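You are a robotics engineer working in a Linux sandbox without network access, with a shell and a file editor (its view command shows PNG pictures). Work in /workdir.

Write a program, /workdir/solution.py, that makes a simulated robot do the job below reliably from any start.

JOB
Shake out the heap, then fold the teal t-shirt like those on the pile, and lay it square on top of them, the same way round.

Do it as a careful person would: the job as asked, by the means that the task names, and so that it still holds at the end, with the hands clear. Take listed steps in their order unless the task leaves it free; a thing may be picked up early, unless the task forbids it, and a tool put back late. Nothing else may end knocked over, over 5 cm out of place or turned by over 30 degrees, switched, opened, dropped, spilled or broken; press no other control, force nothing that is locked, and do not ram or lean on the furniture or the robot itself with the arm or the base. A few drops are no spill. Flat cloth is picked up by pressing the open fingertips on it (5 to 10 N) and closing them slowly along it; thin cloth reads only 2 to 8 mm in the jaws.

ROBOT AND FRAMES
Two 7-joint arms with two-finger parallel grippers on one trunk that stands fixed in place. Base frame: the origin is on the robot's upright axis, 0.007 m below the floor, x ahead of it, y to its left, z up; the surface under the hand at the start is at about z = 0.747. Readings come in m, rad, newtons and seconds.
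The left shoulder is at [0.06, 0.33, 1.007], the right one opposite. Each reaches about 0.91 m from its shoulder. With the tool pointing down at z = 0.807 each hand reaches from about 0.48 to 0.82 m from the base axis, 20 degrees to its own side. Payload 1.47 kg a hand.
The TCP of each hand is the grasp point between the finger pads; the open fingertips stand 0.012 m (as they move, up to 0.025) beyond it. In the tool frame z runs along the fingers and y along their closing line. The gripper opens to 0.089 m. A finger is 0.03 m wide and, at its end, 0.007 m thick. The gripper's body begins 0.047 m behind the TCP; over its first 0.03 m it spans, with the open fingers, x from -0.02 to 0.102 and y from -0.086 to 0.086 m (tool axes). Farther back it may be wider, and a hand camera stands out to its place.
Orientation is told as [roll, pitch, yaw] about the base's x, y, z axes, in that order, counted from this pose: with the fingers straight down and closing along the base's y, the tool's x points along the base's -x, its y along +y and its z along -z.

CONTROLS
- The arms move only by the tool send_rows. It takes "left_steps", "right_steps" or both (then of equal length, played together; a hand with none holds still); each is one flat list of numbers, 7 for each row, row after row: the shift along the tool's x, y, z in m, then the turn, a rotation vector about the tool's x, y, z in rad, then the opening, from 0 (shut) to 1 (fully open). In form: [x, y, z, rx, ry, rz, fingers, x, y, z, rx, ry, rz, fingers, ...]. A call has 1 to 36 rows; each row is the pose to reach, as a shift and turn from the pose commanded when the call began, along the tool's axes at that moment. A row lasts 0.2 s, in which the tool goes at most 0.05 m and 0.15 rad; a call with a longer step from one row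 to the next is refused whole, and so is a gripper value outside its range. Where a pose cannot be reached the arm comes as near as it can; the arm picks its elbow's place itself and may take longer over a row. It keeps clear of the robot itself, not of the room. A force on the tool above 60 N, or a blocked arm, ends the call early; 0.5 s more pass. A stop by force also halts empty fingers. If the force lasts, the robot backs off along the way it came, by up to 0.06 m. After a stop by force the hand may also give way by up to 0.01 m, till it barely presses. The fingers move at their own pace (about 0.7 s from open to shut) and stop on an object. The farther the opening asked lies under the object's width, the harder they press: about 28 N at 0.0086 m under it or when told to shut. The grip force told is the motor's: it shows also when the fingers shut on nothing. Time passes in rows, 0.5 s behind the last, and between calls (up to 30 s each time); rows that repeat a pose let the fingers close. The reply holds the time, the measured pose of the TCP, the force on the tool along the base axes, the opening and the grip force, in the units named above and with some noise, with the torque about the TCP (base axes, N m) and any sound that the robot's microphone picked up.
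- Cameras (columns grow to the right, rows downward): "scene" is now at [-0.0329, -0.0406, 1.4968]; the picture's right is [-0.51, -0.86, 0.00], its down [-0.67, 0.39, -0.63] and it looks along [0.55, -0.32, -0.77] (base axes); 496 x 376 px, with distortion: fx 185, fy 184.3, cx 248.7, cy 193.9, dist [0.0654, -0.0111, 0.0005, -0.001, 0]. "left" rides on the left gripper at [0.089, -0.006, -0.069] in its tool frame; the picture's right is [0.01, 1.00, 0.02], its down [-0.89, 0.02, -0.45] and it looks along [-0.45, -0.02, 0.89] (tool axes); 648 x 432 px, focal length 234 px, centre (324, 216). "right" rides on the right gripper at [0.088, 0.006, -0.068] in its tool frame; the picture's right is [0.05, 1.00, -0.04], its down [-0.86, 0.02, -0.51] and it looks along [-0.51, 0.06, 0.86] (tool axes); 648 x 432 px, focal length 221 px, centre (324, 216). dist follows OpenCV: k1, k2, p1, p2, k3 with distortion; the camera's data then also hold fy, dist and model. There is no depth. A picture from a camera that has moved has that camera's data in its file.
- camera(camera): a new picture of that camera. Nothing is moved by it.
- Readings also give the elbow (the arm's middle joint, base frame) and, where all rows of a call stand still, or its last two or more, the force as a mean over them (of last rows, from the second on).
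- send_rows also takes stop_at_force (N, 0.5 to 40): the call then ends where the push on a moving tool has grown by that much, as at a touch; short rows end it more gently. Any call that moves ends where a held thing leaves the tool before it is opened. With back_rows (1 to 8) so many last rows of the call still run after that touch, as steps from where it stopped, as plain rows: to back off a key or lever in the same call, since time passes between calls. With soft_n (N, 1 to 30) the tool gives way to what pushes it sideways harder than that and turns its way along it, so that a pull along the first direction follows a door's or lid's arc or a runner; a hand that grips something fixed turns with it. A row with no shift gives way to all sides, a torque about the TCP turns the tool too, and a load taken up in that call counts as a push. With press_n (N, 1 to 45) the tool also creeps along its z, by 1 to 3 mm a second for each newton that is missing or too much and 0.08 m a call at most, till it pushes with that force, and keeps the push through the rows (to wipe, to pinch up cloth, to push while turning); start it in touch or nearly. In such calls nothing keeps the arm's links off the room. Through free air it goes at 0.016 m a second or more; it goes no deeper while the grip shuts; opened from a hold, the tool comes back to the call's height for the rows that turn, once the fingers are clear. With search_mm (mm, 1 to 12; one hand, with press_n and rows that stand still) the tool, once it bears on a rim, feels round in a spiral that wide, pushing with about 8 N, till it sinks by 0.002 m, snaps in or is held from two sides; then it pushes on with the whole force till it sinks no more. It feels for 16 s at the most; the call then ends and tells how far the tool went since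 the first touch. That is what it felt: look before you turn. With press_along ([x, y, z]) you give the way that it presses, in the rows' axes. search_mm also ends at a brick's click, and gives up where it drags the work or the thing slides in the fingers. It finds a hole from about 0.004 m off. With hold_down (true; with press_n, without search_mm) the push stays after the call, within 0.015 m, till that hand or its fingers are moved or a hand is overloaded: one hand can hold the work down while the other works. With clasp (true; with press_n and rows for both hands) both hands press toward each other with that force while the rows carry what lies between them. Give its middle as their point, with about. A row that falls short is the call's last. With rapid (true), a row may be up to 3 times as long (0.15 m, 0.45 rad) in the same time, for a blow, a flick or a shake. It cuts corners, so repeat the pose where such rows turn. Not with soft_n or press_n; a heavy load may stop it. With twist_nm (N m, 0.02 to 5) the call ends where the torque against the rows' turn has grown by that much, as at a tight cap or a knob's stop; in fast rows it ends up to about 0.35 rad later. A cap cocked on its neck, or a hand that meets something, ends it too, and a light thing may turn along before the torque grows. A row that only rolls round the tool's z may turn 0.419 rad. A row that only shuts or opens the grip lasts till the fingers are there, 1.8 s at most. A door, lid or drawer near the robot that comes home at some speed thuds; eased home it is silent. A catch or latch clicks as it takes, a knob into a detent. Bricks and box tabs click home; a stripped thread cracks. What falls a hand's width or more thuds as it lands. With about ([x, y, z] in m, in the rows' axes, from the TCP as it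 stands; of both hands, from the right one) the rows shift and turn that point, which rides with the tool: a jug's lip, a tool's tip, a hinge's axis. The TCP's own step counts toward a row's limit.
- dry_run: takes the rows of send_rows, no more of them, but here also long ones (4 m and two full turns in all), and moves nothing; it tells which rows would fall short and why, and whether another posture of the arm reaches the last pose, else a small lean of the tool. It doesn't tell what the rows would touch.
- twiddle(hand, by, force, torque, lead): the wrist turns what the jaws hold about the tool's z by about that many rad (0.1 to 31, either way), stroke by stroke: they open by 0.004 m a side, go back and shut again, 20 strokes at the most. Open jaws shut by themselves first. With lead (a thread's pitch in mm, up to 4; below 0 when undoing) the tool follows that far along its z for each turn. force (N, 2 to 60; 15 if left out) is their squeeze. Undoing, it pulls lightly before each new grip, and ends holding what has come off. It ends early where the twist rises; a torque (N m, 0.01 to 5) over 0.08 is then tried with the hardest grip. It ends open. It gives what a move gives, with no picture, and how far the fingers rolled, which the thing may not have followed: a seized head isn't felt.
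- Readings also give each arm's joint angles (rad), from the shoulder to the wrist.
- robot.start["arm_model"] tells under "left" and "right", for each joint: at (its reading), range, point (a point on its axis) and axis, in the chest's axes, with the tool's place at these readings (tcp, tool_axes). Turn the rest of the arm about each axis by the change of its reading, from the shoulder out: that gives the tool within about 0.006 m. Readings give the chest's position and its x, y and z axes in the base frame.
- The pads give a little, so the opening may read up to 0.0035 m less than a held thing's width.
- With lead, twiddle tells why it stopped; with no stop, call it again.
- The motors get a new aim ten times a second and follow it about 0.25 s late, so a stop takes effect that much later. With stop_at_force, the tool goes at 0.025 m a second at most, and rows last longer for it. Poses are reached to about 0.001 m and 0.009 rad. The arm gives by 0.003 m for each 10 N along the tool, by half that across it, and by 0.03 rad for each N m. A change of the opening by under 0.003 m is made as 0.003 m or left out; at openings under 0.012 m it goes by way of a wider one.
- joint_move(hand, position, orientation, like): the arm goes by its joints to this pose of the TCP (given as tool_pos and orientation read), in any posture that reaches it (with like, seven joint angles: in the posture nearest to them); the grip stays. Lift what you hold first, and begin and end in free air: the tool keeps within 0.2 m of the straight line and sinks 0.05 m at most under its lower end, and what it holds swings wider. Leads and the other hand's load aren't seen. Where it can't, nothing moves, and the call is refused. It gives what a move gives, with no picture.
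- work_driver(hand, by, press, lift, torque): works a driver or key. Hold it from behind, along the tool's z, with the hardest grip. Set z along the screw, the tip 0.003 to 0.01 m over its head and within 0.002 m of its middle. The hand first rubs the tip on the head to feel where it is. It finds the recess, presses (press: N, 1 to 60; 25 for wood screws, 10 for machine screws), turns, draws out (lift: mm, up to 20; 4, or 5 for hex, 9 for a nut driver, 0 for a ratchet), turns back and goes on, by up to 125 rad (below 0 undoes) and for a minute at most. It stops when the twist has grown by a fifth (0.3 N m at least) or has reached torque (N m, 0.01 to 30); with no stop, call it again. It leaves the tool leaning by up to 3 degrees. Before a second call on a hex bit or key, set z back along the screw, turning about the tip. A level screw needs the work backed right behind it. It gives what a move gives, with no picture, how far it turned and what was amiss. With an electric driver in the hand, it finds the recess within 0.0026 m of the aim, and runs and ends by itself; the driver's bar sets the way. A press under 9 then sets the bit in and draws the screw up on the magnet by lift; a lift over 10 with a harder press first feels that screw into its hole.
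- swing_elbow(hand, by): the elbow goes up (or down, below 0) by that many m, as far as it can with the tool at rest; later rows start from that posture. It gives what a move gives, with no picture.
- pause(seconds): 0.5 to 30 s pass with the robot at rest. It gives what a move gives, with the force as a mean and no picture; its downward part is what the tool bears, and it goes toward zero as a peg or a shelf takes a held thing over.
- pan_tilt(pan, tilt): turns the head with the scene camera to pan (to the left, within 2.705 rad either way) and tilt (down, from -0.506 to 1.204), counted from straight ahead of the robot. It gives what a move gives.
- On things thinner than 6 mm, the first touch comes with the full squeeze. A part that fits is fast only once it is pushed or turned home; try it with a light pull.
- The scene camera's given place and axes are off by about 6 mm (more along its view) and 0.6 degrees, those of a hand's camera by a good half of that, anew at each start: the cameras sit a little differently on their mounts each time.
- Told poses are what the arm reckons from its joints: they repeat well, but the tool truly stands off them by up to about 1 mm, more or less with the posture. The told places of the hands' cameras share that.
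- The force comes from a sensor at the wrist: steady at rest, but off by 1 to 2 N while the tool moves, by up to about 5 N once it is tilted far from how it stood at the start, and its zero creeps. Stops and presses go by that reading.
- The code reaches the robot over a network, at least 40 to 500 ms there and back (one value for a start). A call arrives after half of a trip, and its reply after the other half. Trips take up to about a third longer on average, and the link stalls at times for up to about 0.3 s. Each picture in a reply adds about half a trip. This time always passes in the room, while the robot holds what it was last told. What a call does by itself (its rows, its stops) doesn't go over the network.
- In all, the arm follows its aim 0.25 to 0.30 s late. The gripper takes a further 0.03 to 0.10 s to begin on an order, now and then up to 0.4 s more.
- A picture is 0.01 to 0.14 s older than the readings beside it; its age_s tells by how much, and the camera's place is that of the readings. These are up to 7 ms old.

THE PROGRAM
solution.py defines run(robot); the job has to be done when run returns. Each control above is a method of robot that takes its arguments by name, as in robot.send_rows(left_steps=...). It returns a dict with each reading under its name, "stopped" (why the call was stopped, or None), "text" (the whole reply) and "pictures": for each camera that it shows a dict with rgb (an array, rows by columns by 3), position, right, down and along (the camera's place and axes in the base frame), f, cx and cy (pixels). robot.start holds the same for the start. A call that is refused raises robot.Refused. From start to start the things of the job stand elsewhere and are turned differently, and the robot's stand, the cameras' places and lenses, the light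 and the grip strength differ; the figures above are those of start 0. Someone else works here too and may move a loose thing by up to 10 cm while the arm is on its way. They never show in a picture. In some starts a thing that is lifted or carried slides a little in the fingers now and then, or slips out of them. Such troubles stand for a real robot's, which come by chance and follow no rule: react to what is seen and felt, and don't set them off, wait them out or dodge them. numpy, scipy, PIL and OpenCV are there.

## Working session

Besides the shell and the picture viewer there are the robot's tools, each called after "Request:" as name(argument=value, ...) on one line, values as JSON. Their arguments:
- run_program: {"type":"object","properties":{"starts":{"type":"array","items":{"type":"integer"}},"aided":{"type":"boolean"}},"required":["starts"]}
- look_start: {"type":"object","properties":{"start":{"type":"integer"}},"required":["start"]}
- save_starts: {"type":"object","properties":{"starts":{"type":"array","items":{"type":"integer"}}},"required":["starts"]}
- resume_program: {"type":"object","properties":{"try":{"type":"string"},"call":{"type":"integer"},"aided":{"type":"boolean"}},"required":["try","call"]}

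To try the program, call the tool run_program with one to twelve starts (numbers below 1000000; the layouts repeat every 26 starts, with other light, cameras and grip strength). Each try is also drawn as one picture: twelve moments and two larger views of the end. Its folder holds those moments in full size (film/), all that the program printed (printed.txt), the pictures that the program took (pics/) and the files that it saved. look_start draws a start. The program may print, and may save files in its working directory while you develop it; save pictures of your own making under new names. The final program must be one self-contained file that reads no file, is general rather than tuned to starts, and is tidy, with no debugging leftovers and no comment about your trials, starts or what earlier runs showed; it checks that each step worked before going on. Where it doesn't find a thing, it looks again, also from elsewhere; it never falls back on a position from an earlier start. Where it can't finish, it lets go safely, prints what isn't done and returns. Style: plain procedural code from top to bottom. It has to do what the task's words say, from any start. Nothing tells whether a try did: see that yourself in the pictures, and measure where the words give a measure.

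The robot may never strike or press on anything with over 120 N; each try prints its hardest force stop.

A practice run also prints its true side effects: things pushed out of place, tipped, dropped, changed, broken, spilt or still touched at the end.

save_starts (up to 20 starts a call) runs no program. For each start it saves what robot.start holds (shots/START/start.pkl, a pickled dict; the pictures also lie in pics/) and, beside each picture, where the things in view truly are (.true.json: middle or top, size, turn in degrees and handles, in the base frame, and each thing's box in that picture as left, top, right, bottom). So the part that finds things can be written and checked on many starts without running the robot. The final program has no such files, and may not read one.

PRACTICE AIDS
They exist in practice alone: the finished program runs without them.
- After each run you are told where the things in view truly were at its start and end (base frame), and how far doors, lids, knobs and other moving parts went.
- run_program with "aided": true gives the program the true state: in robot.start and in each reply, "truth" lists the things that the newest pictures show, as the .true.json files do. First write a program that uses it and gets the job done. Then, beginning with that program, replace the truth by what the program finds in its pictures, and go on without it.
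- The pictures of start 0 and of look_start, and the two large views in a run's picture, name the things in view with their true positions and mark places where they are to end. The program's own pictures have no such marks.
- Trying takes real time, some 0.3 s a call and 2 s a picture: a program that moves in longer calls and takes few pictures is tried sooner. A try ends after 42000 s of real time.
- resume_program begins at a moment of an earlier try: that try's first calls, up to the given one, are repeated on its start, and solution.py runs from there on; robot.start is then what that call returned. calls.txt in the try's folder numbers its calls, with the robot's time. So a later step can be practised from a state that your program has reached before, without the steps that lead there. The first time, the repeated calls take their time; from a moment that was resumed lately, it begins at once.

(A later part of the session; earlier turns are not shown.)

```bash
cd /workdir && cat src/30_unfold.py
```

```text
# ---------------------------------------------------------------- taking and letting go

def holds(job, *hands):
    return all(job.gap[hand] == 0 and job.reply[hand + "_finger_gap"] > 0.00015 for hand in hands)


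def easy_yaw(hand, point, yaw):
    """Of the two yaws with the same closing line, the one in the middle of the wrist's range."""
    outward = heading(from_shoulder(hand, point))
    return outward + wrap(yaw - outward, np.pi)


def pinch_yaw(job, hand, point, yaw):
    """The yaw nearest to the wanted one at which the hand gets both fingertips down to a point."""
    yaws = yaw + np.linspace(0, wrap(heading(from_shoulder(hand, point)) - yaw, np.pi), 12)
    return yaws[np.argmax(np.minimum(spare_on_table(job, hand, point, yaws, (-0.25, 0, 0.3, 0.6)), 0.018))]


def come_down(job, poses):
    if any(spare_reach(hand, fingertips(pose), pose[4:6]) < 0.008 for hand, pose in poses.items()):
        log(job, "UNREACHABLE")  #D
        return False
    return glide(job, {hand: [lifted_clear(job, hand), *(within_reach(hand, changed(pose, (0, 0, rise)))
                                                         for rise in (0.1, 0.02, 0))] for hand, pose in poses.items()})


def pinch(job, poses, shift=(0, 0, 0)):
    """Press the open fingertips on the cloth and close them along it; tells whether all hands hold it."""
    parts = (0, 0, 0, *np.linspace(0, 1, 7), 1)
    if come_down(job, poses):
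        play(job, {hand: [changed(pose, part * np.array(shift), (1 - part) * pose[6]) for part in parts]
                   for hand, pose in poses.items()}, press_n=7)
    return holds(job, *poses)


def let_go(job, hands, sweep, gap=0.03):
    """Open the fingers and draw them up out of the cloth, moving by `sweep` meanwhile."""
    stroke = ((0, 0), (0, 0), (0.4, 0.002), (0.8, 0.008), (1, 0.03), (1, 0.07))
    play(job, {hand: [within_reach(hand, changed(where(job, hand), (*(part * sweep), rise), gap))
                      for part, rise in stroke] for hand in hands})


def set_down(job):
    """Whatever went wrong: trail what is still held onto the free table, and clear both hands."""
    holding, laid = [hand for hand in HANDS if holds(job, hand)][-1:], None
    for hand in HANDS:
        if hand not in holding:
            if job.gap[hand] < 0.03:
                play(job, {hand: [changed(where(job, hand), gap=0.04)] * 3})
            park(job, hand)
    for hand in holding:
        laid = lay_rope(job, hand)
        park(job, hand)
    return laid


# ---------------------------------------------------------------- both hands together
# A pair is the left and the right hand's point; its line runs from the first to the second.

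def pair_at(middle, line, span):
    return np.stack([middle + side * span / 2 * ray(line) for side in (-1, 1)], -2)


def line_of(pair):
    return wrap(heading(pair[..., 1, :] - pair[..., 0, :]) + 1.4) - 1.4


def span_of(pair):
    return size(pair[..., 1, :] - pair[..., 0, :])


def hands_at(job):
    return np.array([fingertips(where(job, hand))[:2] for hand in HANDS])


def leans_for(pair):
    """Hands that work close together lean apart."""
    return np.clip((0.22 - span_of(pair)) / 0.065, 0, 1.6)[..., None] * (0.25, -0.09)


def both_at(job, pair, height, gap=0.0, roll=0.0, twists=(0, 0)):
    return {hand: pose_at(job, hand, point, height, line_of(pair) + twist, gap, lean, roll)
            for hand, point, twist, lean in zip(HANDS, pair, twists, leans_for(pair))}


def carry(job, stations, twists=(0, 0), mover=glide, **options):
    poses = [both_at(job, *station, twists=twists) for station in stations]
    return mover(job, {hand: [both[hand] for both in poses] for hand in HANDS}, **options)


def arms_cost(pair):
    """A cost for wrists that come near the other arm, their own shoulder or the end of their turning range."""
    line = line_of(pair)
    wrists = pair - HAND_LENGTH * leans_for(pair)[..., None] * ray(line)[..., None, :]
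    cost = 0
    for index, (hand, side) in enumerate(zip(HANDS, (-1, 1))):
        arm, other = from_shoulder(hand, wrists[..., index, :]), from_shoulder(hand, wrists[..., 1 - index, :])
        ahead, aside = np.moveaxis(turned(other, -heading(arm)), -1, 0)
        cost += excess(0.16 - side * aside - 0.5 * np.maximum(ahead - size(arm), 0), 0.04)
        cost += excess(0.29 - size(arm), 0.04) + excess(np.abs(line - heading(arm)) - 2.7, 0.2)
    return cost + excess(0.14 - span_of(pair), 0.02)


def crowding(job, hand, points):
    """A cost for a hand on the table that, leaning as its reach demands, comes near an edge or another thing."""
    arm = from_shoulder(hand, points)
    overhang = 1.2 * arm * np.clip(size(arm)[..., None] - 0.70, 0, 0.14)
    clearance = np.minimum(*(sample(job.elbowroom, points - part * overhang) for part in (0.4, 1)))
    return excess(0.035 - sample(job.room, points), 0.02) + excess(0.1 - clearance, 0.04)


def stretch_cost(hand, points):
    stretch = size(from_shoulder(hand, points))
    return excess(stretch - 0.68, 0.15) ** 2 + excess(stretch - 0.83, 0.015)


def awkwardness(job, pair):
    """How hard it is to put both hands on the table at once; 1 is about the limit."""
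    return arms_cost(pair) + sum(crowding(job, hand, points) + stretch_cost(hand, points)
                                 for hand, points in zip(HANDS, np.moveaxis(pair, -2, 0)))


# ---------------------------------------------------------------- shaking out

ROPE = 0.47
SHOW_AT, SHOW_HEIGHT = np.array([0.50, -0.22]), 0.54
HANG_ORIGIN = np.array([0.60, 0.0])
# Ways to lay the shirt down: beyond the hands (1) or on the robot's side of them (-1), how much farther than
# the hands its lower end is to land (that takes a fling), and a cost for the risk that it lands badly.
LAYS = ((1, -0.02, 0), (-1, -0.02, 0), (1, 0.05, 1.5), (1, 0.11, 3))


def shake(job, *hands):
    poses = {hand: where(job, hand) for hand in hands}
    play(job, {hand: [changed(pose, (0, 0, -drop)) for drop in (0.1, 0.1, 0, 0, 0.1, 0.1, 0)]
               for hand, pose in poses.items()}, rapid=True)


def tip_of(shirt, score):
    """The best point of the outline, and the direction in which the cloth runs out to it."""
    edge = outline(shirt.mask)
    tip = edge[np.argmax(score(edge))]
    cloth = points_of(shirt.mask)
    return tip, unit(tip - cloth[size(cloth - tip) < 0.04].mean(0))


def plan_rope(job):
    """The start and heading of a free line on the table that begins within the left hand's reach."""
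    def cost(plans):
        line = plans[:, None, :2] + np.linspace(0, ROPE + 0.04, 9)[:, None] * ray(plans[:, 2:])
        room = sample(job.room, line)
        lack = np.maximum([0.09, 0.11, 0.13, 0.14, 0.14, 0.14, 0.13, 0.1, 0.08] - room, 0).sum(1)
        left, right = size(from_shoulder("left", line[:, 0])), size(from_shoulder("right", line[:, -1]))
        return (lack - 0.05 * room.mean(1) + 0.3 * np.maximum(left - 0.66, 0) + 3 * np.maximum(left - 0.76, 0)
                + np.maximum(right - 0.70, 0))

    plan = cheapest(cost, (0.25, -0.6, -2.1), (0.8, 0.3, -0.95))[1]
    return plan[:2], plan[2]


def lay_rope(job, hand, turn=0.0):
    """Lift what one hand holds, shake it out, and trail it onto the table with its lowest end first."""
    start, angle = plan_rope(job)
    length = ROPE if hand == "right" else 0.04
    poses = [pose_at(job, hand, start + along * length * ray(angle), height, angle + turn)
             for along, height in ((0.3, 0.60), (-0.06, 0.57), (0.02, 0.48), (0.5, 0.245), (1, 0.015))]
    glide(job, {hand: [lifted_clear(job, hand), poses[0]]})
    if holds(job, hand):
        shake(job, hand)
    laid = holds(job, hand) and glide(job, {hand: poses[1:]})
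    let_go(job, [hand], 0.02 * ray(angle))
    job.shirt_at = start + ray(angle) * length / 2
    return SimpleNamespace(along=ray(angle)) if laid and hand == "right" else None


def bare_pairs(fit):
    """The hem's corners and the sleeves' tips, where both lie bare in a fitted shape, each with its name."""
    found = []
    for in_cut, name in ((HEM_CORNERS, "hem"), (SLEEVE_TIPS, "sleeves")):
        over, image = mirrored(turned(in_cut, fit.angle) + fit.centre, fit.crease)
        covered = sample(CUT_DISTANCE, turned(image - fit.centre, -fit.angle) + CUT_AT) < 0.01
        if not (covered & (np.abs(over) > 0.04)).any():
            found += [(placed(fit, in_cut[::order]), name) for order in (1, -1)]
    return found


def choose_hold(job, shirt, fit, wanted):
    """The best two places to take a recognised shape by and their name, if any are within reach."""
    options = [(np.inf, None, None)]
    for guesses, name in bare_pairs(fit):
        tips = [tip_of(shirt, lambda edge: 0.9 * edge @ unit(guess - shirt.centre) - size(edge - guess))
                for guess in guesses]
        pair = np.array([tip - 0.018 * out for tip, out in tips])
        if awkwardness(job, pair) < 1.5:
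            options.append(((name != wanted) + 0.5 * awkwardness(job, pair), pair, name))
    return min(options, key=lambda option: option[0])[1:]


def hanging_view(job):
    """The shirt between the hands, drawn onto the upright plane through them, their middle at HANG_ORIGIN."""
    picture = job.robot.camera(camera="scene")["pictures"]["scene"]
    log_photo(job, "scene", picture)  #D
    middle = np.mean([fingertips(where(job, hand)) for hand in HANDS], axis=0)
    flat = map_points() - HANG_ORIGIN
    points = middle + flat @ [[*ray(line_of(hands_at(job))), 0], [0, 0, 1]]
    colours, seen = redraw(picture, points)
    sight = points - picture["position"]
    drop = job.table + PILE_HEIGHT - picture["position"][2]
    behind = picture["position"] + sight * drop / np.minimum(sight[..., 2:], -1e-3)
    seen &= ~sample(grown(job.pile.mask, 0.02), behind[..., :2])
    seen &= (flat[..., 1] < 0.06) & (points[..., 2] > job.table)
    found = pieces(opened(teal(colours, 0.09) & seen, 0.006), 0.015)
    if not found:
        return None
    mask = found[0]
    for piece in pieces(print_in(colours, ndimage.binary_fill_holes(~opened(~mask, 0.04)))):
        if found[0][grown(piece, 0.02) & ~grown(piece, 0.01)].mean() > 0.5:
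            mask = mask | grown(piece, 0.012)
    mask = ndimage.binary_fill_holes(mask)
    return SimpleNamespace(mask=mask, colours=colours, print=print_in(colours, mask), centre=points_of(mask).mean(0))


def plan_lay(job, shape, span, lay, next_step):
    """The cost of laying the hanging shirt down, and the middle and line of the hands at the end of that.

    `shape` is given along the hands' line from its middle, and by depth under it.
    """
    way, gain, risk = lay
    depth, inner = shape[:, 1].max(), shape.mean(0) + 0.45 * (shape[::2] - shape.mean(0))

    def cost(plans):
        def at(points):
            return plans[:, None, :2] + turned(points * (1, way), plans[:, 2:])

        end, start = (at(np.array([(-span / 2, out), (span / 2, out)])) for out in (-0.02, depth - gain))
        total = excess(0.035 - sample(job.room, at(shape)), 0.012).mean(1)
        total += excess(0.025 - sample(job.gangway, at(np.vstack([shape, inner]))), 0.0035).mean(1)
        for index, hand in enumerate(HANDS):
            total += crowding(job, hand, 0.95 * end[:, index] + 0.05 * start[:, index])
            for pair, limit, strain in ((end, 0.85, 3), (start, 0.88, 1)):
                stretch = size(from_shoulder(hand, pair[:, index]))
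                total += 500 * np.maximum(stretch - limit, 0) + strain * np.maximum(stretch - 0.72, 0)
        return total + arms_cost(end) + arms_cost(start) + next_step(at) + 0.1 * (plans[:, 2] + np.pi / 2) ** 2

    least, plan = cheapest(cost, (0.2, -0.7, -2.5), (0.85, 0.2, -0.5))
    return least + risk, plan[:2], plan[2], way, gain


def lay_out(job, shape, twists, face_down, stake, next_step, strict=False):
    """Trail the shirt from both hands onto the table, with a fling where the arms are too short for that.

    It goes the way that is `face_down` unless the other costs less by `stake`: then that way, or if `strict` none.
    """
    span, depth = span_of(hands_at(job)) - 0.012, shape[:, 1].max()
    plans = [plan_lay(job, shape, span, (way, gain, risk + stake * (way != face_down)), next_step)
             for way, gain, risk in LAYS]
    cost, end, line, way, gain = min(plans, key=lambda plan: plan[0])
    log(job, "LAY", cost, end, line, "way", way, "gain", gain, "depth", depth, "span", span, np.array([p[0] for p in plans]))  #D
    if strict and way != face_down:
        return None
    out = way * left_of(ray(line))
    job.shirt_at = end + out * depth / 2

    def stations(*steps):
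        return [(pair_at(end + out * ahead, line, span), height) for ahead, height in steps]

    far, high = depth - gain, depth + 0.07
    if gain > 0:
        back = max(far - 0.3, -0.03)
        laid = carry(job, stations((back, high)), twists) and carry(job, stations(
            (0.7 * back + 0.3 * far, high), (0.3 * back + 0.7 * far, high), (far, high - 0.02),
            (far - 0.01, high - 0.14), (0.8 * far, max(high - 0.26, 0.08)), (0.6 * far, max(high - 0.37, 0.06)),
            (0.42 * far, max(high - 0.48, 0.045)), (0.26 * far, 0.025), (0.12 * far, 0.015), (0.03 * far, 0.012),
            (0, 0.01)), twists, play, rapid=True)
    else:
        laid = carry(job, stations((far - 0.03, high), (far, depth + 0.025), (depth - 0.09, depth - 0.04),
                                   (depth / 2 - 0.05, depth / 2), (0, 0.01)), twists)
    if not laid:
        return None
    let_go(job, HANDS, -0.035 * out)
    park(job, "left")
    return SimpleNamespace(along=ray(line), out=out, way=way)


def hold_up(job, pair, slack, taut):
    """Lift the shirt with both hands, stretch and shake it; returns the view of it and the hands' twists."""
    line = line_of(pair)
    twists = [pinch_yaw(job, hand, point, line) - line for hand, point in zip(HANDS, pair)]
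    if pinch(job, both_at(job, pair, 0.008, 0.04, twists=twists)):
        carry(job, [(pair_at(pair.mean(0), line, span_of(pair) - 0.02), 0.1),
                    (pair_at(SHOW_AT, -np.pi / 2, slack), SHOW_HEIGHT)], twists)
    if holds(job, *HANDS):
        carry(job, [(pair_at(SHOW_AT, -np.pi / 2, taut), SHOW_HEIGHT)], twists, stop_at_force=1.5)
    if holds(job, *HANDS):
        shake(job, *HANDS)
    return holds(job, *HANDS) and hanging_view(job), twists


def spread(job, pair, way):
    """Shake the shirt out by two far ends, and lay it down so that better holds come within reach."""
    hanging, twists = hold_up(job, pair, span_of(pair) - 0.03, span_of(pair) + 0.12)
    if not hanging:
        return None
    fit = fit_creased(hanging)
    log(job, "HANG span", span_of(hands_at(job)), "open", area(hanging.mask) / area(CUT_MASK), "error", fit.error, "print", area(hanging.print), [w for _, w in bare_pairs(fit)])  #D
    log_map(job, "hang", hanging.colours, [hanging.mask, hanging.print], [HANG_ORIGIN], [placed(fit, CUT_EDGE)])  #D

    def next_hold(at):
        return np.min([(name != "hem") + 4 * np.tanh(awkwardness(job, at((points - HANG_ORIGIN) * (1, -1))) / 3)
                       for points, name in bare_pairs(fit)] or [0], axis=0)

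    face_down = 1 if area(hanging.print) > 0.0004 else way or -1
    hem_is_next = any(name == "hem" for _, name in bare_pairs(fit))
    return lay_out(job, (outline(hanging.mask)[::16] - HANG_ORIGIN) * (1, -1), twists,
                   face_down, 2.5 * hem_is_next, next_hold)


def hung_by_hem(points):
    """Where points of the cut hang under the hem's middle; the sleeves droop."""
    return np.column_stack([np.clip(points[:, 1], -0.21, 0.21), points[:, 0] + 0.195])


def spread_by_hem(job, pair, way):
    """Shake the shirt out by its hem and lay it on its face, the way that is known or that its print shows."""
    hanging, twists = hold_up(job, pair, min(span_of(pair), 0.25), 0.32)
    if not hanging:
        return None
    log(job, "HANG span", span_of(hands_at(job)), "open", area(hanging.mask) / area(CUT_MASK), "print", area(hanging.print))  #D
    log_map(job, "hang", hanging.colours, [hanging.mask, hanging.print], [HANG_ORIGIN])  #D

    def side_folds(at):
        stretch = size(from_shoulder("right", at(hung_by_hem(np.vstack([HEM_CORNERS, SLEEVE_TIPS])))))
        return (excess(stretch - 0.72, 0.08) + excess(0.28 - stretch, 0.06)).sum(1)

    way = way or (1 if area(hanging.print) > 0.0004 else -1)
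    return lay_out(job, hung_by_hem(CUT_EDGE[::2]), twists, way, 2.5, side_folds, strict=job.rounds > 5)


def leeway_of(job):
    """The factor on all tolerances, which widen a little as the rounds run out."""
    return np.interp(job.rounds, (0, ROUNDS - 10), (1.6, 1))


def lies_open(job, shirt, fit):
    """Whether the shirt lies whole from collar to hem, with its sides spread out."""
    outside = distance_to(shirt.mask) - depth_in(shirt.mask)
    flaws = [np.abs(sample(outside, placed(fit, marks))).max() / limit
             for marks, limit in ((CUT_COLLAR, 0.015), (CUT_SHOULDERS, 0.022), (CUT_SIDES, 0.03), (CUT_HEM, 0.038))]
    log(job, "OPEN?", np.array(flaws), "error", fit.error, "print", area(shirt.print))  #D
    return max(flaws) < leeway_of(job)


def choose_tip(job, shirt, along):
    """The bit of cloth that sticks out most, away from both ends of its length; its direction and prominence."""
    core = distance_to(opened(shirt.mask, min(0.05, 0.8 * depth_in(shirt.mask).max())))
    ends = [] if along is None else np.percentile(outline(shirt.mask) @ along, (0, 100))

    def prominence(edge):
        cost = 2 * np.maximum(0.05 - sample(job.room, edge), 0)
        cost += np.maximum(np.abs(size(from_shoulder("right", edge)) - 0.53) - 0.26, 0)
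        for end, keep_off in zip(ends, (0.06, 0.11)):
            cost += np.maximum(keep_off - np.abs(edge @ along - end), 0)
        return sample(core, edge) - cost

    tip, out = tip_of(shirt, lambda edge: prominence(edge) + edge @ job.random.normal(0, 0.03, 2))
    return tip, out, prominence(tip)


def dangle(job, shirt, step, laid):
    """Shake the shirt out by one bit of it and lay it down at full length; returns the bit's name, and how it lies."""
    tip, out, prominence = choose_tip(job, shirt, laid and laid.along)
    if laid and (step in (None, "flank") or step == "tip" and prominence < 0.035):
        step, (tip, out) = "end", tip_of(shirt, lambda edge: -edge @ laid.along)
    else:
        step = "flank" if step in ("tip", "end") else "tip"
    log(job, "SINGLE", step, tip, prominence)  #D
    yaw = pinch_yaw(job, "right", tip, easy_yaw("right", tip, heading(out)))
    taken = pinch(job, {"right": pose_at(job, "right", tip - 0.018 * out, 0.008, yaw, 0.045)})
    return step, taken and lay_rope(job, "right", np.pi * (ray(yaw) @ out < 0))


def shake_out(job, laid):
    """Work from the heap to a shirt that lies open on its face; returns the view of it and the fitted cut.

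    Dangling brings a corner to each end, spreading by those shows both sleeves, and spreading by them the hem.
    """
    step, dangles = None, 0
    while job.rounds > 0:
        job.rounds -= 1
        shirt = find_shirt(job)
        pair, hold, way = None, None, None
        if step == "hem":
            fit, face_up = fit_open(shirt, heading(laid.out)), area(shirt.print) > 0.0004
            log_map(job, "flat", shirt.colours, [shirt.mask], [], [placed(fit, CUT_EDGE)])  #D
            if lies_open(job, shirt, fit) and not face_up:
                return shirt, fit
            if fit.error < job.random.uniform(0.008, 0.02):
                pair, hold = choose_hold(job, shirt, fit, "sleeves")
                way = laid.way * (-1) ** (int(face_up) + (hold == "sleeves"))
        elif area(shirt.mask) > 0.47 * area(CUT_MASK):
            fit = fit_creased(shirt)
            log(job, "CREASED", fit.error, [(w, round(float(awkwardness(job, p)), 1)) for p, w in bare_pairs(fit)])  #D
            if fit.error < job.random.uniform(0.007, 0.014):
                pair, hold = choose_hold(job, shirt, fit, "hem")
        if not hold and step in ("tip", "end", "flank"):
            ends = [tip_of(shirt, lambda edge: side * edge @ laid.along) for side in (-1, 1)]
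            pair = np.array([tip - 0.018 * out for tip, out in ends])
            log(job, "ROPE", span_of(pair), awkwardness(job, pair))  #D
            hold = "ends" if span_of(pair) > (0.425 if dangles < 5 else 0.35) and awkwardness(job, pair) < 1.5 else None
        if hold:
            log(job, "PAIR", repr(hold), pair.ravel())  #D
            step, laid = hold, (spread_by_hem if hold == "hem" else spread)(job, pair, way)
        else:
            step, laid = dangle(job, shirt, step, laid)
        dangles = 0 if hold else dangles + 1
        if not laid:
            step, laid = None, set_down(job)
    raise Unfinished("the t-shirt is not folded: it would not come to lie neatly")
```

```bash
cd /workdir && cat src/20_vision.py src/25_fit.py
```

```text
# ---------------------------------------------------------------- seeing
# Pictures are redrawn onto a map of the table, whose columns run along x and whose rows run along y.

CELL = 0.002
MAP_ORIGIN = np.array([0.10, -1.15])
MAP_SHAPE = (800, 500)


def to_cells(points):
    return (np.asarray(points) - MAP_ORIGIN) / CELL


def from_cells(cells):
    return np.asarray(cells) * CELL + MAP_ORIGIN


def map_points():
    return from_cells(np.dstack(np.meshgrid(np.arange(MAP_SHAPE[1]), np.arange(MAP_SHAPE[0]))))


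def points_of(mask):
    return from_cells(np.argwhere(mask)[:, ::-1])


def sample(field, points):
    cells = np.rint(to_cells(points)).astype(int)
    return field[np.clip(cells[..., 1], 0, MAP_SHAPE[0] - 1), np.clip(cells[..., 0], 0, MAP_SHAPE[1] - 1)]


def depth_in(mask):
    return cv2.distanceTransform(np.pad(mask, 1).astype(np.uint8), cv2.DIST_L2, 5)[1:-1, 1:-1] * CELL


def distance_to(mask):
    return np.minimum(cv2.distanceTransform((~mask).astype(np.uint8), cv2.DIST_L2, 5), 1e4) * CELL


def grown(mask, radius):
    return distance_to(mask) <= radius


def opened(mask, radius):
    return grown(depth_in(mask) > radius, radius) & mask


def area(mask):
    return mask.sum() * CELL ** 2


def pieces(mask, least=0.0):
    """The connected parts of a mask, largest first."""
    count, labels, stats, _ = cv2.connectedComponentsWithStats(mask.astype(np.uint8))
    order = sorted(range(1, count), key=lambda k: -stats[k, cv2.CC_STAT_AREA])
    return [labels == k for k in order if stats[k, cv2.CC_STAT_AREA] * CELL ** 2 > least]


def outline(mask):
    contours = cv2.findContours(mask.astype(np.uint8), cv2.RETR_EXTERNAL, cv2.CHAIN_APPROX_NONE)[0]
    return from_cells(max(contours, key=len)[:, 0])


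def filled(polygon):
    corners = np.rint(to_cells(polygon)).astype(np.int32)
    return cv2.fillPoly(np.zeros(MAP_SHAPE, np.uint8), [corners], 1) > 0


def hull(mask):
    return filled(cv2.convexHull(points_of(mask).astype(np.float32))[:, 0])


def pixels(picture, points):
    offset = np.asarray(points) - picture["position"]
    depth = np.maximum(offset @ picture["along"], 1e-3)
    x, y = offset @ picture["right"] / depth, offset @ picture["down"] / depth
    k1, k2 = picture.get("dist", (0, 0))[:2]
    square = np.minimum(x * x + y * y, 3)
    bulge = 1 + k1 * square + k2 * square ** 2
    return np.stack([picture["cx"] + picture["f"] * x * bulge,
                     picture["cy"] + picture.get("fy", picture["f"]) * y * bulge], -1).astype(np.float32)


def unhidden(picture, pose):
    """The pixels of a hand's picture that its own gripper does not cover."""
    clear = np.ones(picture["rgb"].shape[:2], np.uint8)
    clear[int(picture["cy"] + 0.62 * picture["f"]):] = 0
    half = pose[6] / 2
    for side in (-1, 1):
        finger = np.array([(x, side * y, z) for x in (-0.02, 0.02) for y, z in (
            (half - 0.005, 0.02), (half + 0.013, 0.02), (half - 0.005, -0.05), (half + 0.04, -0.05))])
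        shape = cv2.convexHull(pixels(picture, pose[:3] + finger @ axes(pose).T))
        cv2.fillConvexPoly(clear, shape.astype(np.int32), 0)
    return clear


def redraw(picture, points):
    """The picture's colours at a grid of points in the room, and which of them it shows."""
    spots = pixels(picture, points)
    clear = picture.get("clear", np.ones(picture["rgb"].shape[:2], np.uint8))
    colours = cv2.remap(np.ascontiguousarray(picture["rgb"]), spots, None, cv2.INTER_LINEAR,
                        borderMode=cv2.BORDER_REPLICATE)
    return colours.astype(np.float32), cv2.remap(clear, spots, None, cv2.INTER_NEAREST) > 0


def from_above(picture, height):
    return redraw(picture, np.dstack([map_points(), np.full(MAP_SHAPE, height)]))


def teal(colours, level=0.03):
    red, green, blue = np.moveaxis(cv2.GaussianBlur(colours, (0, 0), 0.8), -1, 0)
    total = red + green + blue + 10
    return ((green - red) / total > level) & (blue > red) & (blue - red < 1.8 * (green - red))


def teal_things(colours, seen):
    return [ndimage.binary_fill_holes(piece) for piece in pieces(opened(teal(colours) & seen, 0.006), 0.008)]


def blueness(colours, mask):
    red, green, blue = np.median(colours[mask], axis=0)
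    return (blue - red) / max(green - red, 1)


def print_in(colours, cloth):
    """The light part of the chest print, where the cloth shows it."""
    plain = np.median(colours[cloth], axis=0)
    light = (depth_in(cloth) > 0.006) & (colours[..., 0] > 1.15 * plain[1]) & (colours[..., 1] > 1.15 * plain[1])
    return opened(light, 0.003)


def with_print(colours, cloth, allowed):
    """The cloth together with its print, which is not teal but is bluer than the table."""
    near = grown(hull(cloth), 0.02) & allowed & ~grown(cloth, 0.003)
    if near.any():
        smooth = cv2.GaussianBlur(colours, (0, 0), 0.8) + 3
        blue = smooth[..., 2] / smooth.sum(2)
        level = np.percentile(blue[near], 40)
        bluer = opened(near & (blue > level + max(0.45 * (np.median(blue[cloth]) - level), 0.04)), 0.003)
        cloth = pieces(cloth | grown(bluer, 0.004) & (grown(cloth, 0.003) | bluer))[0]
    return ndimage.binary_fill_holes(cloth)


def bare_table(colours, seen, cloth):
    """The stretch of table top round the cloth, up to the sharp edges of other things and of the table."""
    smooth = cv2.GaussianBlur(colours, (0, 0), 2.2) + 12
    shares = smooth / smooth.sum(2, keepdims=True)
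    light = np.log(smooth.sum(2))
    tint = np.sqrt(sum((slope ** 2).sum(2) for slope in np.gradient(shares, axis=(0, 1))))
    slopes = np.dstack(np.gradient(light))
    around = grown(cloth, 0.08) & ~grown(cloth, 0.02) & seen
    plain = slopes[around & (tint < 2 * np.median(tint[around]))]
    spread, directions = np.linalg.eigh(np.cov(plain.T))
    shade = np.linalg.norm(slopes @ directions / np.maximum(5 * np.sqrt(spread), 0.02), axis=2)
    edges = np.zeros(MAP_SHAPE, bool)
    for piece in pieces((tint > max(0.0022, 3.5 * np.median(tint[around]))) | (shade > 1), 0.0005):
        edges |= piece
    inner = pieces(depth_in(seen & ~edges & ~cloth) > 0.02, 0.01)
    return grown(max(inner, key=lambda piece: (piece & around).sum()), 0.026) if inner else seen & False


def photo(job, hand):
    picture = dict(job.robot.camera(camera=hand)["pictures"][hand])
    pose = changed(where(job, hand), gap=job.reply[hand + "_finger_gap"])
    picture["clear"] = unhidden(picture, pose)
    picture["position"] = picture["position"] + axes(pose) @ job.lens_shift[hand]
    log_photo(job, hand, picture)  #D
    return picture


def camera_mount(job, hand):
    """Where a hand's camera sits in the tool's frame, and the tilt that points its clear view straight down."""
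    picture, pose = job.robot.start["pictures"].get(hand) or photo(job, hand), where(job, hand)
    lens = (picture["position"] - pose[:3]) @ axes(pose)
    top_row = (picture["along"] - picture["down"] * picture["cy"] / picture["f"]) @ axes(pose)
    aim = unit(top_row) + unit(np.array([0, 0, 0.012]) - lens)
    return lens, np.arctan2(-aim[0], aim[2])


def view_pose(job, centre, height, yaw):
    """The pose of the right hand that brings its camera over `centre`, as nearly as the arm reaches."""
    lens, tilt = job.mount
    pose = np.array([*centre, job.table + height, yaw, *(tilt * ray(yaw)), FULL_GAP])
    pose[:3] -= axes(pose) @ lens
    pose[0] = max(pose[0], 0.27)
    while spare_reach("right", fingertips(pose), pose[4:6]) < 0.02:
        pose[:3] += 0.01 * unit(SHOULDER["right"] - pose[:3])
    return pose


def look(job, centre, height, yaw=0.0):
    travel(job, "right", view_pose(job, centre, height, yaw))
    return photo(job, "right")


def shirt_in(job, picture, above=0.005):
    """The loose shirt as a picture shows it on the table, or None."""
    colours, seen = from_above(picture, job.table + above)
    pile = grown(job.pile.mask, 0.008)
    lens = picture["position"]
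    scale = (lens[2] - job.table - above) / (lens[2] - job.table - PILE_HEIGHT)
    pile = hull(pile | filled(lens[:2] + (outline(pile) - lens[:2]) * scale))
    found = pieces(opened(teal(colours) & seen & ~pile & (job.room > -0.05), 0.003), 0.001)
    if not found:
        return None
    mask = with_print(colours, found[0], seen & ~pile & (job.room > 0))
    return SimpleNamespace(mask=mask, colours=colours, print=print_in(colours, mask),
                           centre=points_of(mask).mean(0), whole=not (grown(mask, 0.006) & ~seen).any())


def pile_has_moved(job, picture):
    colours, seen = from_above(picture, job.table + PILE_HEIGHT)
    around = size(map_points() - job.pile.print_at) < 0.06
    printed = print_in(colours, job.pile.mask) & around
    log(job, "MOVED?", seen[around].all(), printed.any() and size(points_of(printed).mean(0) - job.pile.print_at))  #D
    return seen[around].all() and not (printed.any() and size(points_of(printed).mean(0) - job.pile.print_at) < 0.012)


def find_shirt(job, height=0.5, above=0.005):
    """Look where the shirt was last, and from elsewhere if that does not show all of it."""
    places = [job.shirt_at, job.middle, job.middle + (0, -0.25), job.middle + (-0.15, 0.1)]
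    shirt = None
    for _ in range(4):
        picture = look(job, places.pop(0), height)
        if pile_has_moved(job, picture):
            find_pile(job, job.pile.centre)
        shirt = shirt_in(job, picture, above) or shirt
        if shirt and shirt.whole:
            break
        places, height = ([shirt.centre] if shirt else []) + places, 0.58
    if not shirt:
        raise Unfinished("the t-shirt is not to be seen on the table")
    job.shirt_at = shirt.centre
    return shirt


def squared_up(mask, angle):
    """Middle, heading, length and width of a four-sided piece whose long sides run roughly toward `angle`."""
    edge, centre = outline(mask), points_of(mask).mean(0)
    for _ in range(2):
        local = turned(edge - centre, -angle)
        sides = local[np.abs(local[:, 0]) < np.ptp(local[:, 0]) / 2 - 0.04]
        if min((sides[:, 1] > 0).sum(), (sides[:, 1] < 0).sum()) > 20:
            angle += np.mean([np.arctan(np.polyfit(*sides[sides[:, 1] * side > 0].T, 1)[0]) for side in (-1, 1)])
    along, across = turned(edge, -angle).T
    low, high = np.transpose([np.percentile(along, (3, 99)), np.percentile(across, (6, 94))])
    return SimpleNamespace(mask=mask, centre=turned((low + high) / 2, angle), angle=wrap(angle),
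                           length=high[0] - low[0], width=high[1] - low[1])


def folded_shape(mask, printed):
    """The rectangle of a folded shirt that lies print up, heading toward its collar."""
    centre, _, degrees = cv2.minAreaRect(outline(mask).astype(np.float32))
    print_at = points_of(printed).mean(0)
    box = squared_up(mask, max(np.radians(degrees + 90 * np.arange(4)), key=lambda a: ray(a) @ (centre - print_at)))
    box.print_at = print_at
    return box


# ---------------------------------------------------------------- the table and what is on it

def pile_likeness(colours, mask):
    box = cv2.minAreaRect(outline(mask).astype(np.float32))[1]
    return area(mask) / (box[0] * box[1]) + min(area(print_in(colours, mask)) / area(mask), 0.08) * 5


def behind_front_edge(views, things):
    """The far side of that straight line, before the things on the table, across which the colour changes most."""
    best = (-np.inf,)
    for angle in np.radians(np.arange(-20, 20.1, 0.5)):
        offsets = np.linspace(0.1, (outline(hull(things)) @ ray(angle)).min(), 150)
        grid = offsets[:, None, None] * ray(angle) + np.linspace(-0.75, 0.1, 60)[:, None] * left_of(ray(angle))
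        before, behind = grid - 0.006 * ray(angle), grid + 0.006 * ray(angle)
        steps = np.hstack([size(sample(colours, before) - sample(colours, behind)) for colours, _ in views])
        shown = np.hstack([sample(seen, before) & sample(seen & ~things, behind) for _, seen in views])
        steps = (np.minimum(steps, 50) * shown).sum(1) / (shown.sum(1) + 10)
        best = max(best, (steps.max(), angle, offsets[np.argmax(steps)]))
    return map_points() @ ray(best[1]) > best[2]


def deepest_in_reach(mask):
    depth = depth_in(mask) * (size(from_shoulder("right", map_points())) < 0.62)
    return from_cells(np.unravel_index(np.argmax(depth), MAP_SHAPE)[::-1])


def survey(job):
    """Map the free table, the pile and the heap from several views."""
    bare, views, finds = np.zeros(MAP_SHAPE, bool), [], []
    for centre in ((0.48, -0.25), (0.58, -0.50), (0.62, -0.15), (0.45, -0.45)):
        colours, seen = from_above(look(job, centre, 0.6), job.table)
        views.append((colours, seen))
        things = [thing for thing in teal_things(colours, seen) if blueness(colours, thing) < 1.48]
        if things:
            bare |= bare_table(colours, seen, np.any(things, axis=0))
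        if len(things) >= 2:
            things.sort(key=lambda thing: -pile_likeness(colours, thing))
            heap = min(things[1:], key=lambda thing: abs(blueness(colours, thing) - blueness(colours, things[0])))
            finds.append((things[0], heap))
        if len(finds) == 2:
            break
    if not finds or not bare.any():
        raise Unfinished("the heap and the pile are not both to be seen")
    pile, heap = (np.any(masks, axis=0) for masks in zip(*finds))
    job.top = hull(bare | pile | heap) & behind_front_edge(views, grown(pile | heap, 0.01))
    things = opened(job.top & ~bare & ~grown(pile | heap, 0.03), 0.012)
    job.free = job.top & ~np.any([np.zeros(MAP_SHAPE, bool), *pieces(things, 0.008)], axis=0)
    job.elbowroom = distance_to(job.top & ~job.free)
    job.shirt_at = points_of(heap).mean(0)
    job.middle = deepest_in_reach(job.free & ~pile)
    touch_table(job, deepest_in_reach(bare & job.top & ~heap))
    if not find_pile(job, points_of(finds[0][0]).mean(0)):
        raise Unfinished("the pile cannot be measured")
    align_camera(job)
    find_pile(job, job.pile.centre)


def touch_table(job, spot):
    high, above, below = (pose_at(job, "right", spot, height, 0.0, 0.04) for height in (0.15, 0.035, -0.04))
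    glide(job, {"right": [high, above]})
    if glide(job, {"right": [below]}, stop_at_force=4):
        raise Unfinished("the table is not felt where it was seen")
    play(job, {"right": [where(job, "right")] * 3}, press_n=5)
    job.table = fingertips(where(job, "right"))[2] + 0.001


def align_camera(job):
    """Correct the right camera's place on its hand, so that it sees the pile's print at one spot from everywhere."""
    spot = SHOULDER["right"][:2] + 0.45 * unit(from_shoulder("right", job.pile.centre))
    aside = job.pile.centre + 0.3 * unit(job.middle - job.pile.centre)
    effects, seen_at = [], []
    for centre, yaw in ((aside, 0.0), (spot, -1.1), (spot, 1.5)):
        picture = look(job, centre, 0.45, yaw)
        pile = pile_in(job, picture, job.pile.centre)
        if pile:
            slope = (pile.print_at - picture["position"][:2]) / (picture["position"][2] - job.table - PILE_HEIGHT)
            effects.extend(np.hstack([np.eye(2), -np.column_stack([np.eye(2), slope]) @ axes(where(job, "right"))]))
            seen_at.extend(pile.print_at)
    if len(seen_at) == 6:
        shift = np.linalg.lstsq(effects, seen_at, rcond=None)[0][2:]
        log(job, "ALIGN", shift, np.array(seen_at))  #D
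        job.lens_shift["right"] = shift * (size(shift) < 0.025)


def pile_in(job, picture, near, height=PILE_HEIGHT):
    """The folded shirt that a picture shows whole, with its print, close to a point; or None."""
    colours, seen = from_above(picture, job.table + height)
    for mask in sorted(teal_things(colours, seen), key=lambda thing: size(points_of(thing).mean(0) - near))[:1]:
        prints = pieces(print_in(colours, hull(mask)), 0.001)
        if prints and not (grown(mask, 0.006) & ~seen).any():
            pile = folded_shape(mask, prints[0])
            log_map(job, "pile", colours, [mask, job.free], [pile.centre, pile.centre + 0.1 * ray(pile.angle)])  #D
            log(job, "PILE", pile.centre, pile.angle, pile.length, pile.width, "print", pile.print_at)  #D
            if size(pile.centre - near) < 0.14 and pile.length * pile.width < 0.058:
                return pile
    return None


def find_pile(job, near):
    """Measure the pile from straight above and note how much room is left round it; tells whether it was seen."""
    for height in (0.4, 0.5, 0.58):
        pile = pile_in(job, look(job, near, height), near)
        if pile:
            job.pile = pile
            free = job.free & ~pile.mask
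            job.room = depth_in(free) - distance_to(free)
            job.gangway = distance_to(job.top & ~free) - depth_in(job.top & ~free)
            return True
    return False


# ---------------------------------------------------------------- the cut of a t-shirt
# In the shirt's own frame x runs from the hem to the collar and y across; the origin is the body's middle.

HALF_CUT = np.array([(0.202, 0), (0.215, 0.052), (0.200, 0.066), (0.172, 0.140),
                     (0.115, 0.250), (0.030, 0.207), (0.043, 0.160), (-0.215, 0.157)])
CUT = np.vstack([HALF_CUT, HALF_CUT[:0:-1] * (1, -1)])
HEM_CORNERS, SLEEVE_TIPS, CUT_SHOULDERS = CUT[[7, 8]], CUT[[4, 11]], CUT[[3, 12]]
CUT_AT = from_cells(MAP_SHAPE[::-1]) / 2 + MAP_ORIGIN / 2
CUT_MASK = filled(CUT + CUT_AT)
CUT_DISTANCE = distance_to(CUT_MASK) - depth_in(CUT_MASK)
CUT_EDGE = outline(CUT_MASK)[::10] - CUT_AT
CUT_COLLAR = np.array([(np.interp(abs(y), *HALF_CUT[:4].T[::-1]), y) for y in np.linspace(-0.1, 0.1, 31)])
CUT_SIDES = np.array([(x, y) for x in np.linspace(-0.15, -0.02, 8) for y in (-0.158, 0.158)])
CUT_HEM = np.linspace((-0.215, -0.08), (-0.215, 0.08), 7)


def smooth_sample(field, points):
    return ndimage.map_coordinates(field, to_cells(points).T[::-1], order=1, mode="nearest")


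def mirrored(points, crease):
    """How far points lie beyond a crease (normal's heading, offset), and their mirror images in it."""
    beyond = points @ ray(crease[0]) - crease[1]
    return beyond, points - 2 * beyond[..., None] * ray(crease[0])


def misfits(edge, outside, centre, angle, crease, read):
    """Distances between a seen outline and the cut, laid at `centre` and `angle` and folded over at `crease`."""
    centre = np.asarray(centre)[..., None, :]
    beyond, image = mirrored(edge, crease)
    layers = [read(CUT_DISTANCE, turned(points - centre, -angle) + CUT_AT) for points in (edge, image)]
    model = turned(CUT_EDGE, angle) + centre
    over, image = mirrored(model, crease)
    sticking_out = read(outside, np.where(over[..., None] > 0, image, model))
    return np.concatenate([np.maximum(beyond, np.minimum(*layers)), sticking_out], -1)


def fit_creased(shirt):
    """The best match of the cut, folded over along one crease, to the shirt's outline."""
    edge = outline(shirt.mask)
    normals = np.radians(np.arange(0, 360, 3))
    offsets = edge @ ray(normals).T
    rims = np.percentile(offsets, 90, axis=0)
    straight = np.exp(-((offsets - rims) / 0.015) ** 2).sum(0)
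    peaks = np.flatnonzero(straight == ndimage.maximum_filter1d(straight, 11, mode="wrap"))
    edge, outside = edge[::max(len(edge) // 80, 1)], distance_to(shirt.mask)
    centres = shirt.centre + np.dstack(np.meshgrid(*[np.linspace(-0.14, 0.14, 15)] * 2)).reshape(-1, 2)
    guesses = []
    for peak in peaks[np.argsort(-straight[peaks])[:4]]:
        crease = normals[peak], rims[peak]
        kept = centres[mirrored(centres, crease)[0] < 0.03]
        for angle in np.radians(np.arange(0, 360, 10)):
            cost = np.abs(misfits(edge, outside, kept, angle, crease, sample)).mean(1)
            guesses.append((cost.min(), *kept[np.argmin(cost)], angle, *crease))
    fits = [optimize.least_squares(lambda p: misfits(edge, outside, p[:2], p[2], p[3:], smooth_sample), guess[1:],
                                   loss="soft_l1", f_scale=0.005, diff_step=1e-3, max_nfev=25)
            for guess in sorted(guesses)[:8]]
    best = min(fits, key=lambda fit: fit.cost)
    return SimpleNamespace(centre=best.x[:2], angle=wrap(best.x[2]), crease=best.x[3:], error=np.abs(best.fun).mean())


def fit_open(shirt, angle):
    """The cut laid onto an open shirt by its collar, which lies roughly toward `angle`, and by its sides."""
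    outside = distance_to(shirt.mask) - depth_in(shirt.mask)
    marks = np.vstack([CUT_COLLAR, CUT_SIDES])
    fits = [optimize.least_squares(lambda p: smooth_sample(outside, turned(marks, p[2]) + p[:2]),
                                   [*(shirt.centre + shift * left_of(ray(angle))), angle + turn],
                                   loss="soft_l1", f_scale=0.004)
            for shift in (-0.02, 0.02) for turn in (-0.1, 0.1)]
    best = min(fits, key=lambda fit: fit.cost)
    return SimpleNamespace(centre=best.x[:2], angle=wrap(best.x[2]), crease=(0, 9), error=np.abs(best.fun).mean())


def placed(fit, points):
    """Where points of the cut lie on the table."""
    points = turned(points, fit.angle) + fit.centre
    over, image = mirrored(points, fit.crease)
    return np.where(over[..., None] > 0, image, points)
```

```bash
cd /workdir && cp -r src old/src_030 && cat dev/ed.py dev/debug.py && ls dev && ls runs | tail -30 && cat dev/t_up.py dev/t_land.py
```

```text
import re
def sub(f,a,b,n=1):
    f='/workdir/src/'+f if '/' not in f else f
    s=open(f).read(); assert a in s,(f,a); assert n==0 or s.count(a)==n,(f,a,s.count(a)); open(f,'w').write(s.replace(a,b))
def fn(name,new):
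    """replace the top-level function `name` wherever it is in src/"""
    import glob
    for f in sorted(glob.glob('/workdir/src/*.py')):
        s=open(f).read()
        m=re.search(r'^def %s\(.*?(?=^\S|\Z)'%name,s+'',re.S|re.M)
        if m:
            old=m.group(0); tail=old[len(old.rstrip('\n')):]
            open(f,'w').write(s.replace(old,new.strip('\n')+tail if new.strip() else '')); return
    raise KeyError(name)

import time as _time, pickle as _pickle, traceback as _tb
_T0 = _time.time()
_N = [0]
np.set_printoptions(precision=3, suppress=True, linewidth=200)
def log(job, *a):
    with open('log.txt', 'a') as f:
        print('[%d %.0f/%.0f]' % (getattr(job.robot, 'n', 0), job.reply.get('t', 0), _time.time() - _T0), *a, file=f)
def log_move(job, paths, options):
    r = job.reply
    s = ' '.join('%s %s F%s g%.1f:%.0f' % (h[0], where(job, h)[:6], r[h + '_ft_force'], 1000 * r[h + '_finger_gap'], r[h + '_grasp_force']) for h in paths)
    extra = [l for l in r['text'].split('\n') if not l.startswith(('t:', 'left_', 'right_', 'chest', 'head', 'stops so far', 'left joints', 'right joints'))]
    log(job, ' mv', s, options or '', ('!! %s %s' % (r['stopped'], extra)) if r['stopped'] or extra else '')
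def log_photo(job, hand, picture):
    _N[0] += 1
    T = [t for t in getattr(job.robot, 'truth', None) or [] if 't-shirt' in t['name']]
    st = {k: v for k, v in vars(job).items() if k not in ('robot', 'reply', 'room', 'gangway', 'elbowroom')}
    import gzip
    _pickle.dump(dict(hand=hand, picture=picture, truth=T, job=st, call=job.robot.n, reply={k: v for k, v in job.reply.items() if k != 'pictures'}), gzip.open('ph%03d.pkl' % _N[0], 'wb', 1))
    t = [t for t in T if t['name'] == 'teal t-shirt']
    log(job, 'photo', _N[0], hand, {k: t[0].get(k) for k in ('own_corners', 'neck', 'lies_open', 'top_z')} if t else '')
def log_map(job, name, colours, masks=(), points=(), lines=()):
    im = colours.clip(0, 255).astype('u1').copy()
    cols = [(255, 255, 0), (255, 0, 255), (0, 255, 0), (255, 128, 0), (255, 255, 255)]
    for m, c in zip(masks, cols):
        cv2.drawContours(im, cv2.findContours(m.astype('u1'), cv2.RETR_LIST, cv2.CHAIN_APPROX_NONE)[0], -1, c, 1)
    for l in lines:
        cv2.polylines(im, [np.rint(to_cells(l)).astype('i4')], False, (255, 255, 255), 1)
    for k, p in enumerate(points):
        cv2.circle(im, tuple(int(v) for v in np.rint(to_cells(p[:2]))), 3, [(255, 0, 0), (0, 0, 255), (0, 255, 0), (255, 0, 255)][k % 4], -1)
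    im = im.transpose(1, 0, 2)[::-1, ::-1, ::-1]
    _N.append(0)
    cv2.imwrite('m%03d_%02d_%s.jpg' % (_N[0], len(_N), name), im, [cv2.IMWRITE_JPEG_QUALITY, 92])
class _Wrap:
    def __init__(s, r, n=0):
        s.r = r; s.n = n; s.start = r.start; s.Refused = r.Refused; s.truth = r.start.get('truth')
    def __getattr__(s, k):
        def f(**kw):
            out = getattr(s.r, k)(**kw)
            s.n += 1
            if k == 'camera': s.truth = out.get('truth')
            return out
        return f
_run = run
def run(robot):
    try:
        _run(_Wrap(robot))
    except Exception:
        open('log.txt', 'a').write(_tb.format_exc())
        print(_tb.format_exc()[-60:])
a.py
data.py
debug.py
e1.py
e2.py
e3.py
e4.py
e5.py
e6.py
ed.py
edit1.py
edit2.py
edit3.py
edit4.py
ends.py
fin.py
key.sh
lg.sh
lib0.py
mock.py
mock2.py
names.py
pinches.py
raw.py
rawm.py
res.py
seq.py
show.py
sides.py
story.py
t_end.py
t_fit.py
t_flow.py
t_gap.py
t_hang.py
t_hem.py
t_land.py
t_lay.py
t_moved.py
t_on.py
t_open.py
t_open2.py
t_pile.py
t_plan.py
t_rec.py
t_slide.py
t_survey.py
t_thick.py
t_up.py
util.py
variant.py
x.py
x_arms.py
x_direct.py
x_final.py
xx.py
028_start84
028_start85
028_start86
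028_start87
028_start88
028_start89
029_start104
029_start105
029_start106
029_start107
029_start108
029_start109
029_start110
029_start111
029_start112
029_start113
029_start114
029_start115
030_start130
030_start131
030_start133
030_start134
030_start135
030_start136
030_start137
030_start138
030_start139
030_start140
030_start141
030_start142
from t_fit import *
ims=[];L=[]
for d in sorted(sum((glob.glob('runs/%s*'%a) for a in sys.argv[1:]),[])):
    d=d[5:]; k=0; ev=[]
    for l in open(f'runs/{d}/log.txt'):
        if ' photo ' in l: k=int(l.split(' photo ')[1].split()[0])
        if 'UP?' in l: ev.append((k,l.split()[3]))
    out=[]
    for k,hand in ev:
        job,p,T=ph(d,k)
        H=hands_at(job); me=H[HANDS.index(hand)]; lat=unit(me-H.mean(0)); o=left_of(lat)
        if o@(me-T['centre'][:2])<0: o=-o
        xs=np.arange(0,0.1,0.002); grid=me+xs[:,None,None]*o+np.linspace(-0.02,0.015,12)[:,None]*lat
        c,s=redraw(p,np.insert(grid,2,job.table+0.004,axis=-1))
        t=(teal(c)&s).mean(1)>0.4
        out.append('%s%2d'%(hand[0],1000*xs[t].max() if t.any() else 0))
    print(d[-3:],' '.join(out))
from t_fit import *
for d in sorted(sum((glob.glob('runs/%s*'%a) for a in sys.argv[1:]),[])):
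    d=d[5:]; k=0; ev=[]; tog=''; gaps=[]; after=None
    for l in open(f'runs/{d}/log.txt'):
        if ' photo ' in l: k=int(l.split(' photo ')[1].split()[0])
        if ' mv ' in l: g='/'.join(re.findall(r' g([\d.]+):',l))
        if 'UP? left' in l: gaps.append(g)
        if 'NEAT?' in l: ev.append(k)
        if 'HALVE' in l: after=k+1
        if 'TOGETHER' in l: tog=l.split()[3][:6]
    if len(ev)<2: continue
    out=[]
    for kk in (ev[-2],after,ev[-1]):
        job,p,T=ph(d,kk)
        b=box_of(shirt_in(job,p,0.014),heading(np.array(T['neck'])-T['centre']))
        loc=lambda q: turned(np.array(q)[...,:2]-b.centre,-b.angle)
        g=collar_grips(b,0); mm=lambda v:np.rint(1000*np.array(v)).astype(int)
        if kk==ev[-2]:
            w=[np.ptp(b.cloth[np.abs(b.cloth[:,0]-s)<0.005,1]) for s in (-b.length/2+0.025,-0.1,0,0.08,b.length/2-0.05)]
            out.append('L%d w%s'%(1000*b.length,mm(w)))
        else: out.append('hem%s neck%d L%d W%d'%(mm(loc(T['own_corners'][:2])[:,0]-g[:,0].mean()),1000*(loc(T['neck'])[0]-g[:,0].mean()),1000*b.length,1000*b.width))
    print(d[-3:],' | '.join(out),gaps[-1],tog)
```

```bash
cd /workdir && python3 dev/story.py 030 2>&1 | cut -c1-260 | head -150
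```

```text
30 s8 e9 ends10 lay+ sleeves12 lay- hem14 lay- open16(1.0,1.5,0.4,0.5) sleeves16 lay+ hem18 lay- open20(0.4,0.8,0.1,0.1) t t t t aim3r aim1 NEAT29(0.1,0.4,0.6,0.6) HALVE32(0.03>0.047) aim5 !!148 aim0 NEAT34(0.0,0.5,0.5,0.2) tog37(32)
31 s8 e9 f10 e11 f12 e13 ends14 lay+ sleeves16 lay- hem18 lay+ open21(0.3,0.1,0.3,0.3) t t t t aim0 NEAT30(0.1,0.5,0.6,0.5) HALVE33(0.00>0.002) aim341 aim65 aim0 NEAT36(0.1,0.7,0.4,0.6) tog39(10) PILE ON40(2,28,29,12) RESULTF TAKEBACKT
33 s8 e9 f10 e11 f12 ends13 lay- sleeves15 lay+ s17 e18 ends19 lay+ sleeves21 lay+
34 s8 e9 ends10 lay- sleeves12 lay- hem14 lay+ open17(2.4,2.4,0.4,2.1) sleeves17 lay- hem19 lay+ open22(0.6,0.5,0.2,0.5) t miss miss t t aim8 NEAT34(0.1,5.7,2.4,2.3) notup HALVE40(0.06>0.058) PILE aim560 aim407 NEAT43(1.6,4.8,0.8,2.1) UNREACH UNREACH UNREACH
35 s8 ends9 lay- sleeves11 lay- hem13 lay+ open16(0.4,0.2,0.4,1.1) sleeves16 lay- hem18 lay+ open21(0.5,0.2,0.4,1.0) t t t t aim28 aim3 aim2 aim2 NEAT33(1.0,1.5,0.7,1.5) HALVE36(0.03>0.028) aim259 aim7 aim0 NEAT39(6.5,1.0,1.1,1.8) tog42(160)
36 s8 e9 f10 e11 ends12 lay- sleeves14 lay- hem16 lay+ open19(0.6,0.3,0.2,0.5) t t t t aim34 aim0 NEAT30(0.6,0.5,0.3,0.8) HALVE33(0.03>0.034) aim375 aim144 aim5 aim0 NEAT37(0.3,0.4,0.5,0.6) tog40(430)
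37 s8 ends9 lay- hem11 lay- open13(1.0,1.8,0.3,0.8) sleeves13 lay+ hem15 lay- open17(0.9,0.7,0.3,0.6) t t t t aim8r aim7 aim1 NEAT28(0.6,1.2,0.5,0.9) HALVE31(0.00>0.003) aim18 aim0 NEAT33(0.1,1.7,0.3,0.6) tog36(0) PILE ON37(10,24,24,-13) RESULTT TAKEBACKT
38 s8 e9 ends10 lay+ sleeves12 lay+ hem14 lay- open16(0.4,0.3,0.2,0.4) t t t t aim1 aim0 NEAT25(0.1,0.0,0.6,0.5) HALVE28(0.03>0.048) aim0 NEAT29(0.2,0.2,0.4,0.6) tog32(0) PILE ON33(15,7,40,2) RESULTF
39 s8 ends9 lay- hem11 lay- open13(1.1,2.2,0.3,0.5) sleeves13 lay+ hem16 lay- open18(0.7,0.6,0.3,0.1) t t t t aim7r aim2 !!125 aim1 NEAT30(0.3,1.3,0.7,0.8) HALVE33(0.00>-0.003) aim53 aim0 NEAT35(0.3,2.1,0.8,1.6) tog38(37)
40 s8 e9 ends10 lay- sleeves12 lay- hem14 lay+ open16(0.5,0.6,0.2,0.3) t t t t aim5 aim1 NEAT25(0.1,0.3,0.5,0.5) HALVE28(0.03>0.040) aim381 aim44 aim0 NEAT31(0.2,0.3,0.2,0.6) tog34(13) PILE ON35(12,32,28,4) RESULTF
41 s8 e9 ends10 lay- hem12 lay- open14(0.9,1.3,0.5,0.8) sleeves14 lay+ hem16 lay- open18(0.4,0.3,0.4,0.7) t t t t aim9r aim7 aim2 NEAT28(0.7,0.5,0.4,1.2) HALVE31(0.03>0.021) !!139
42 
```

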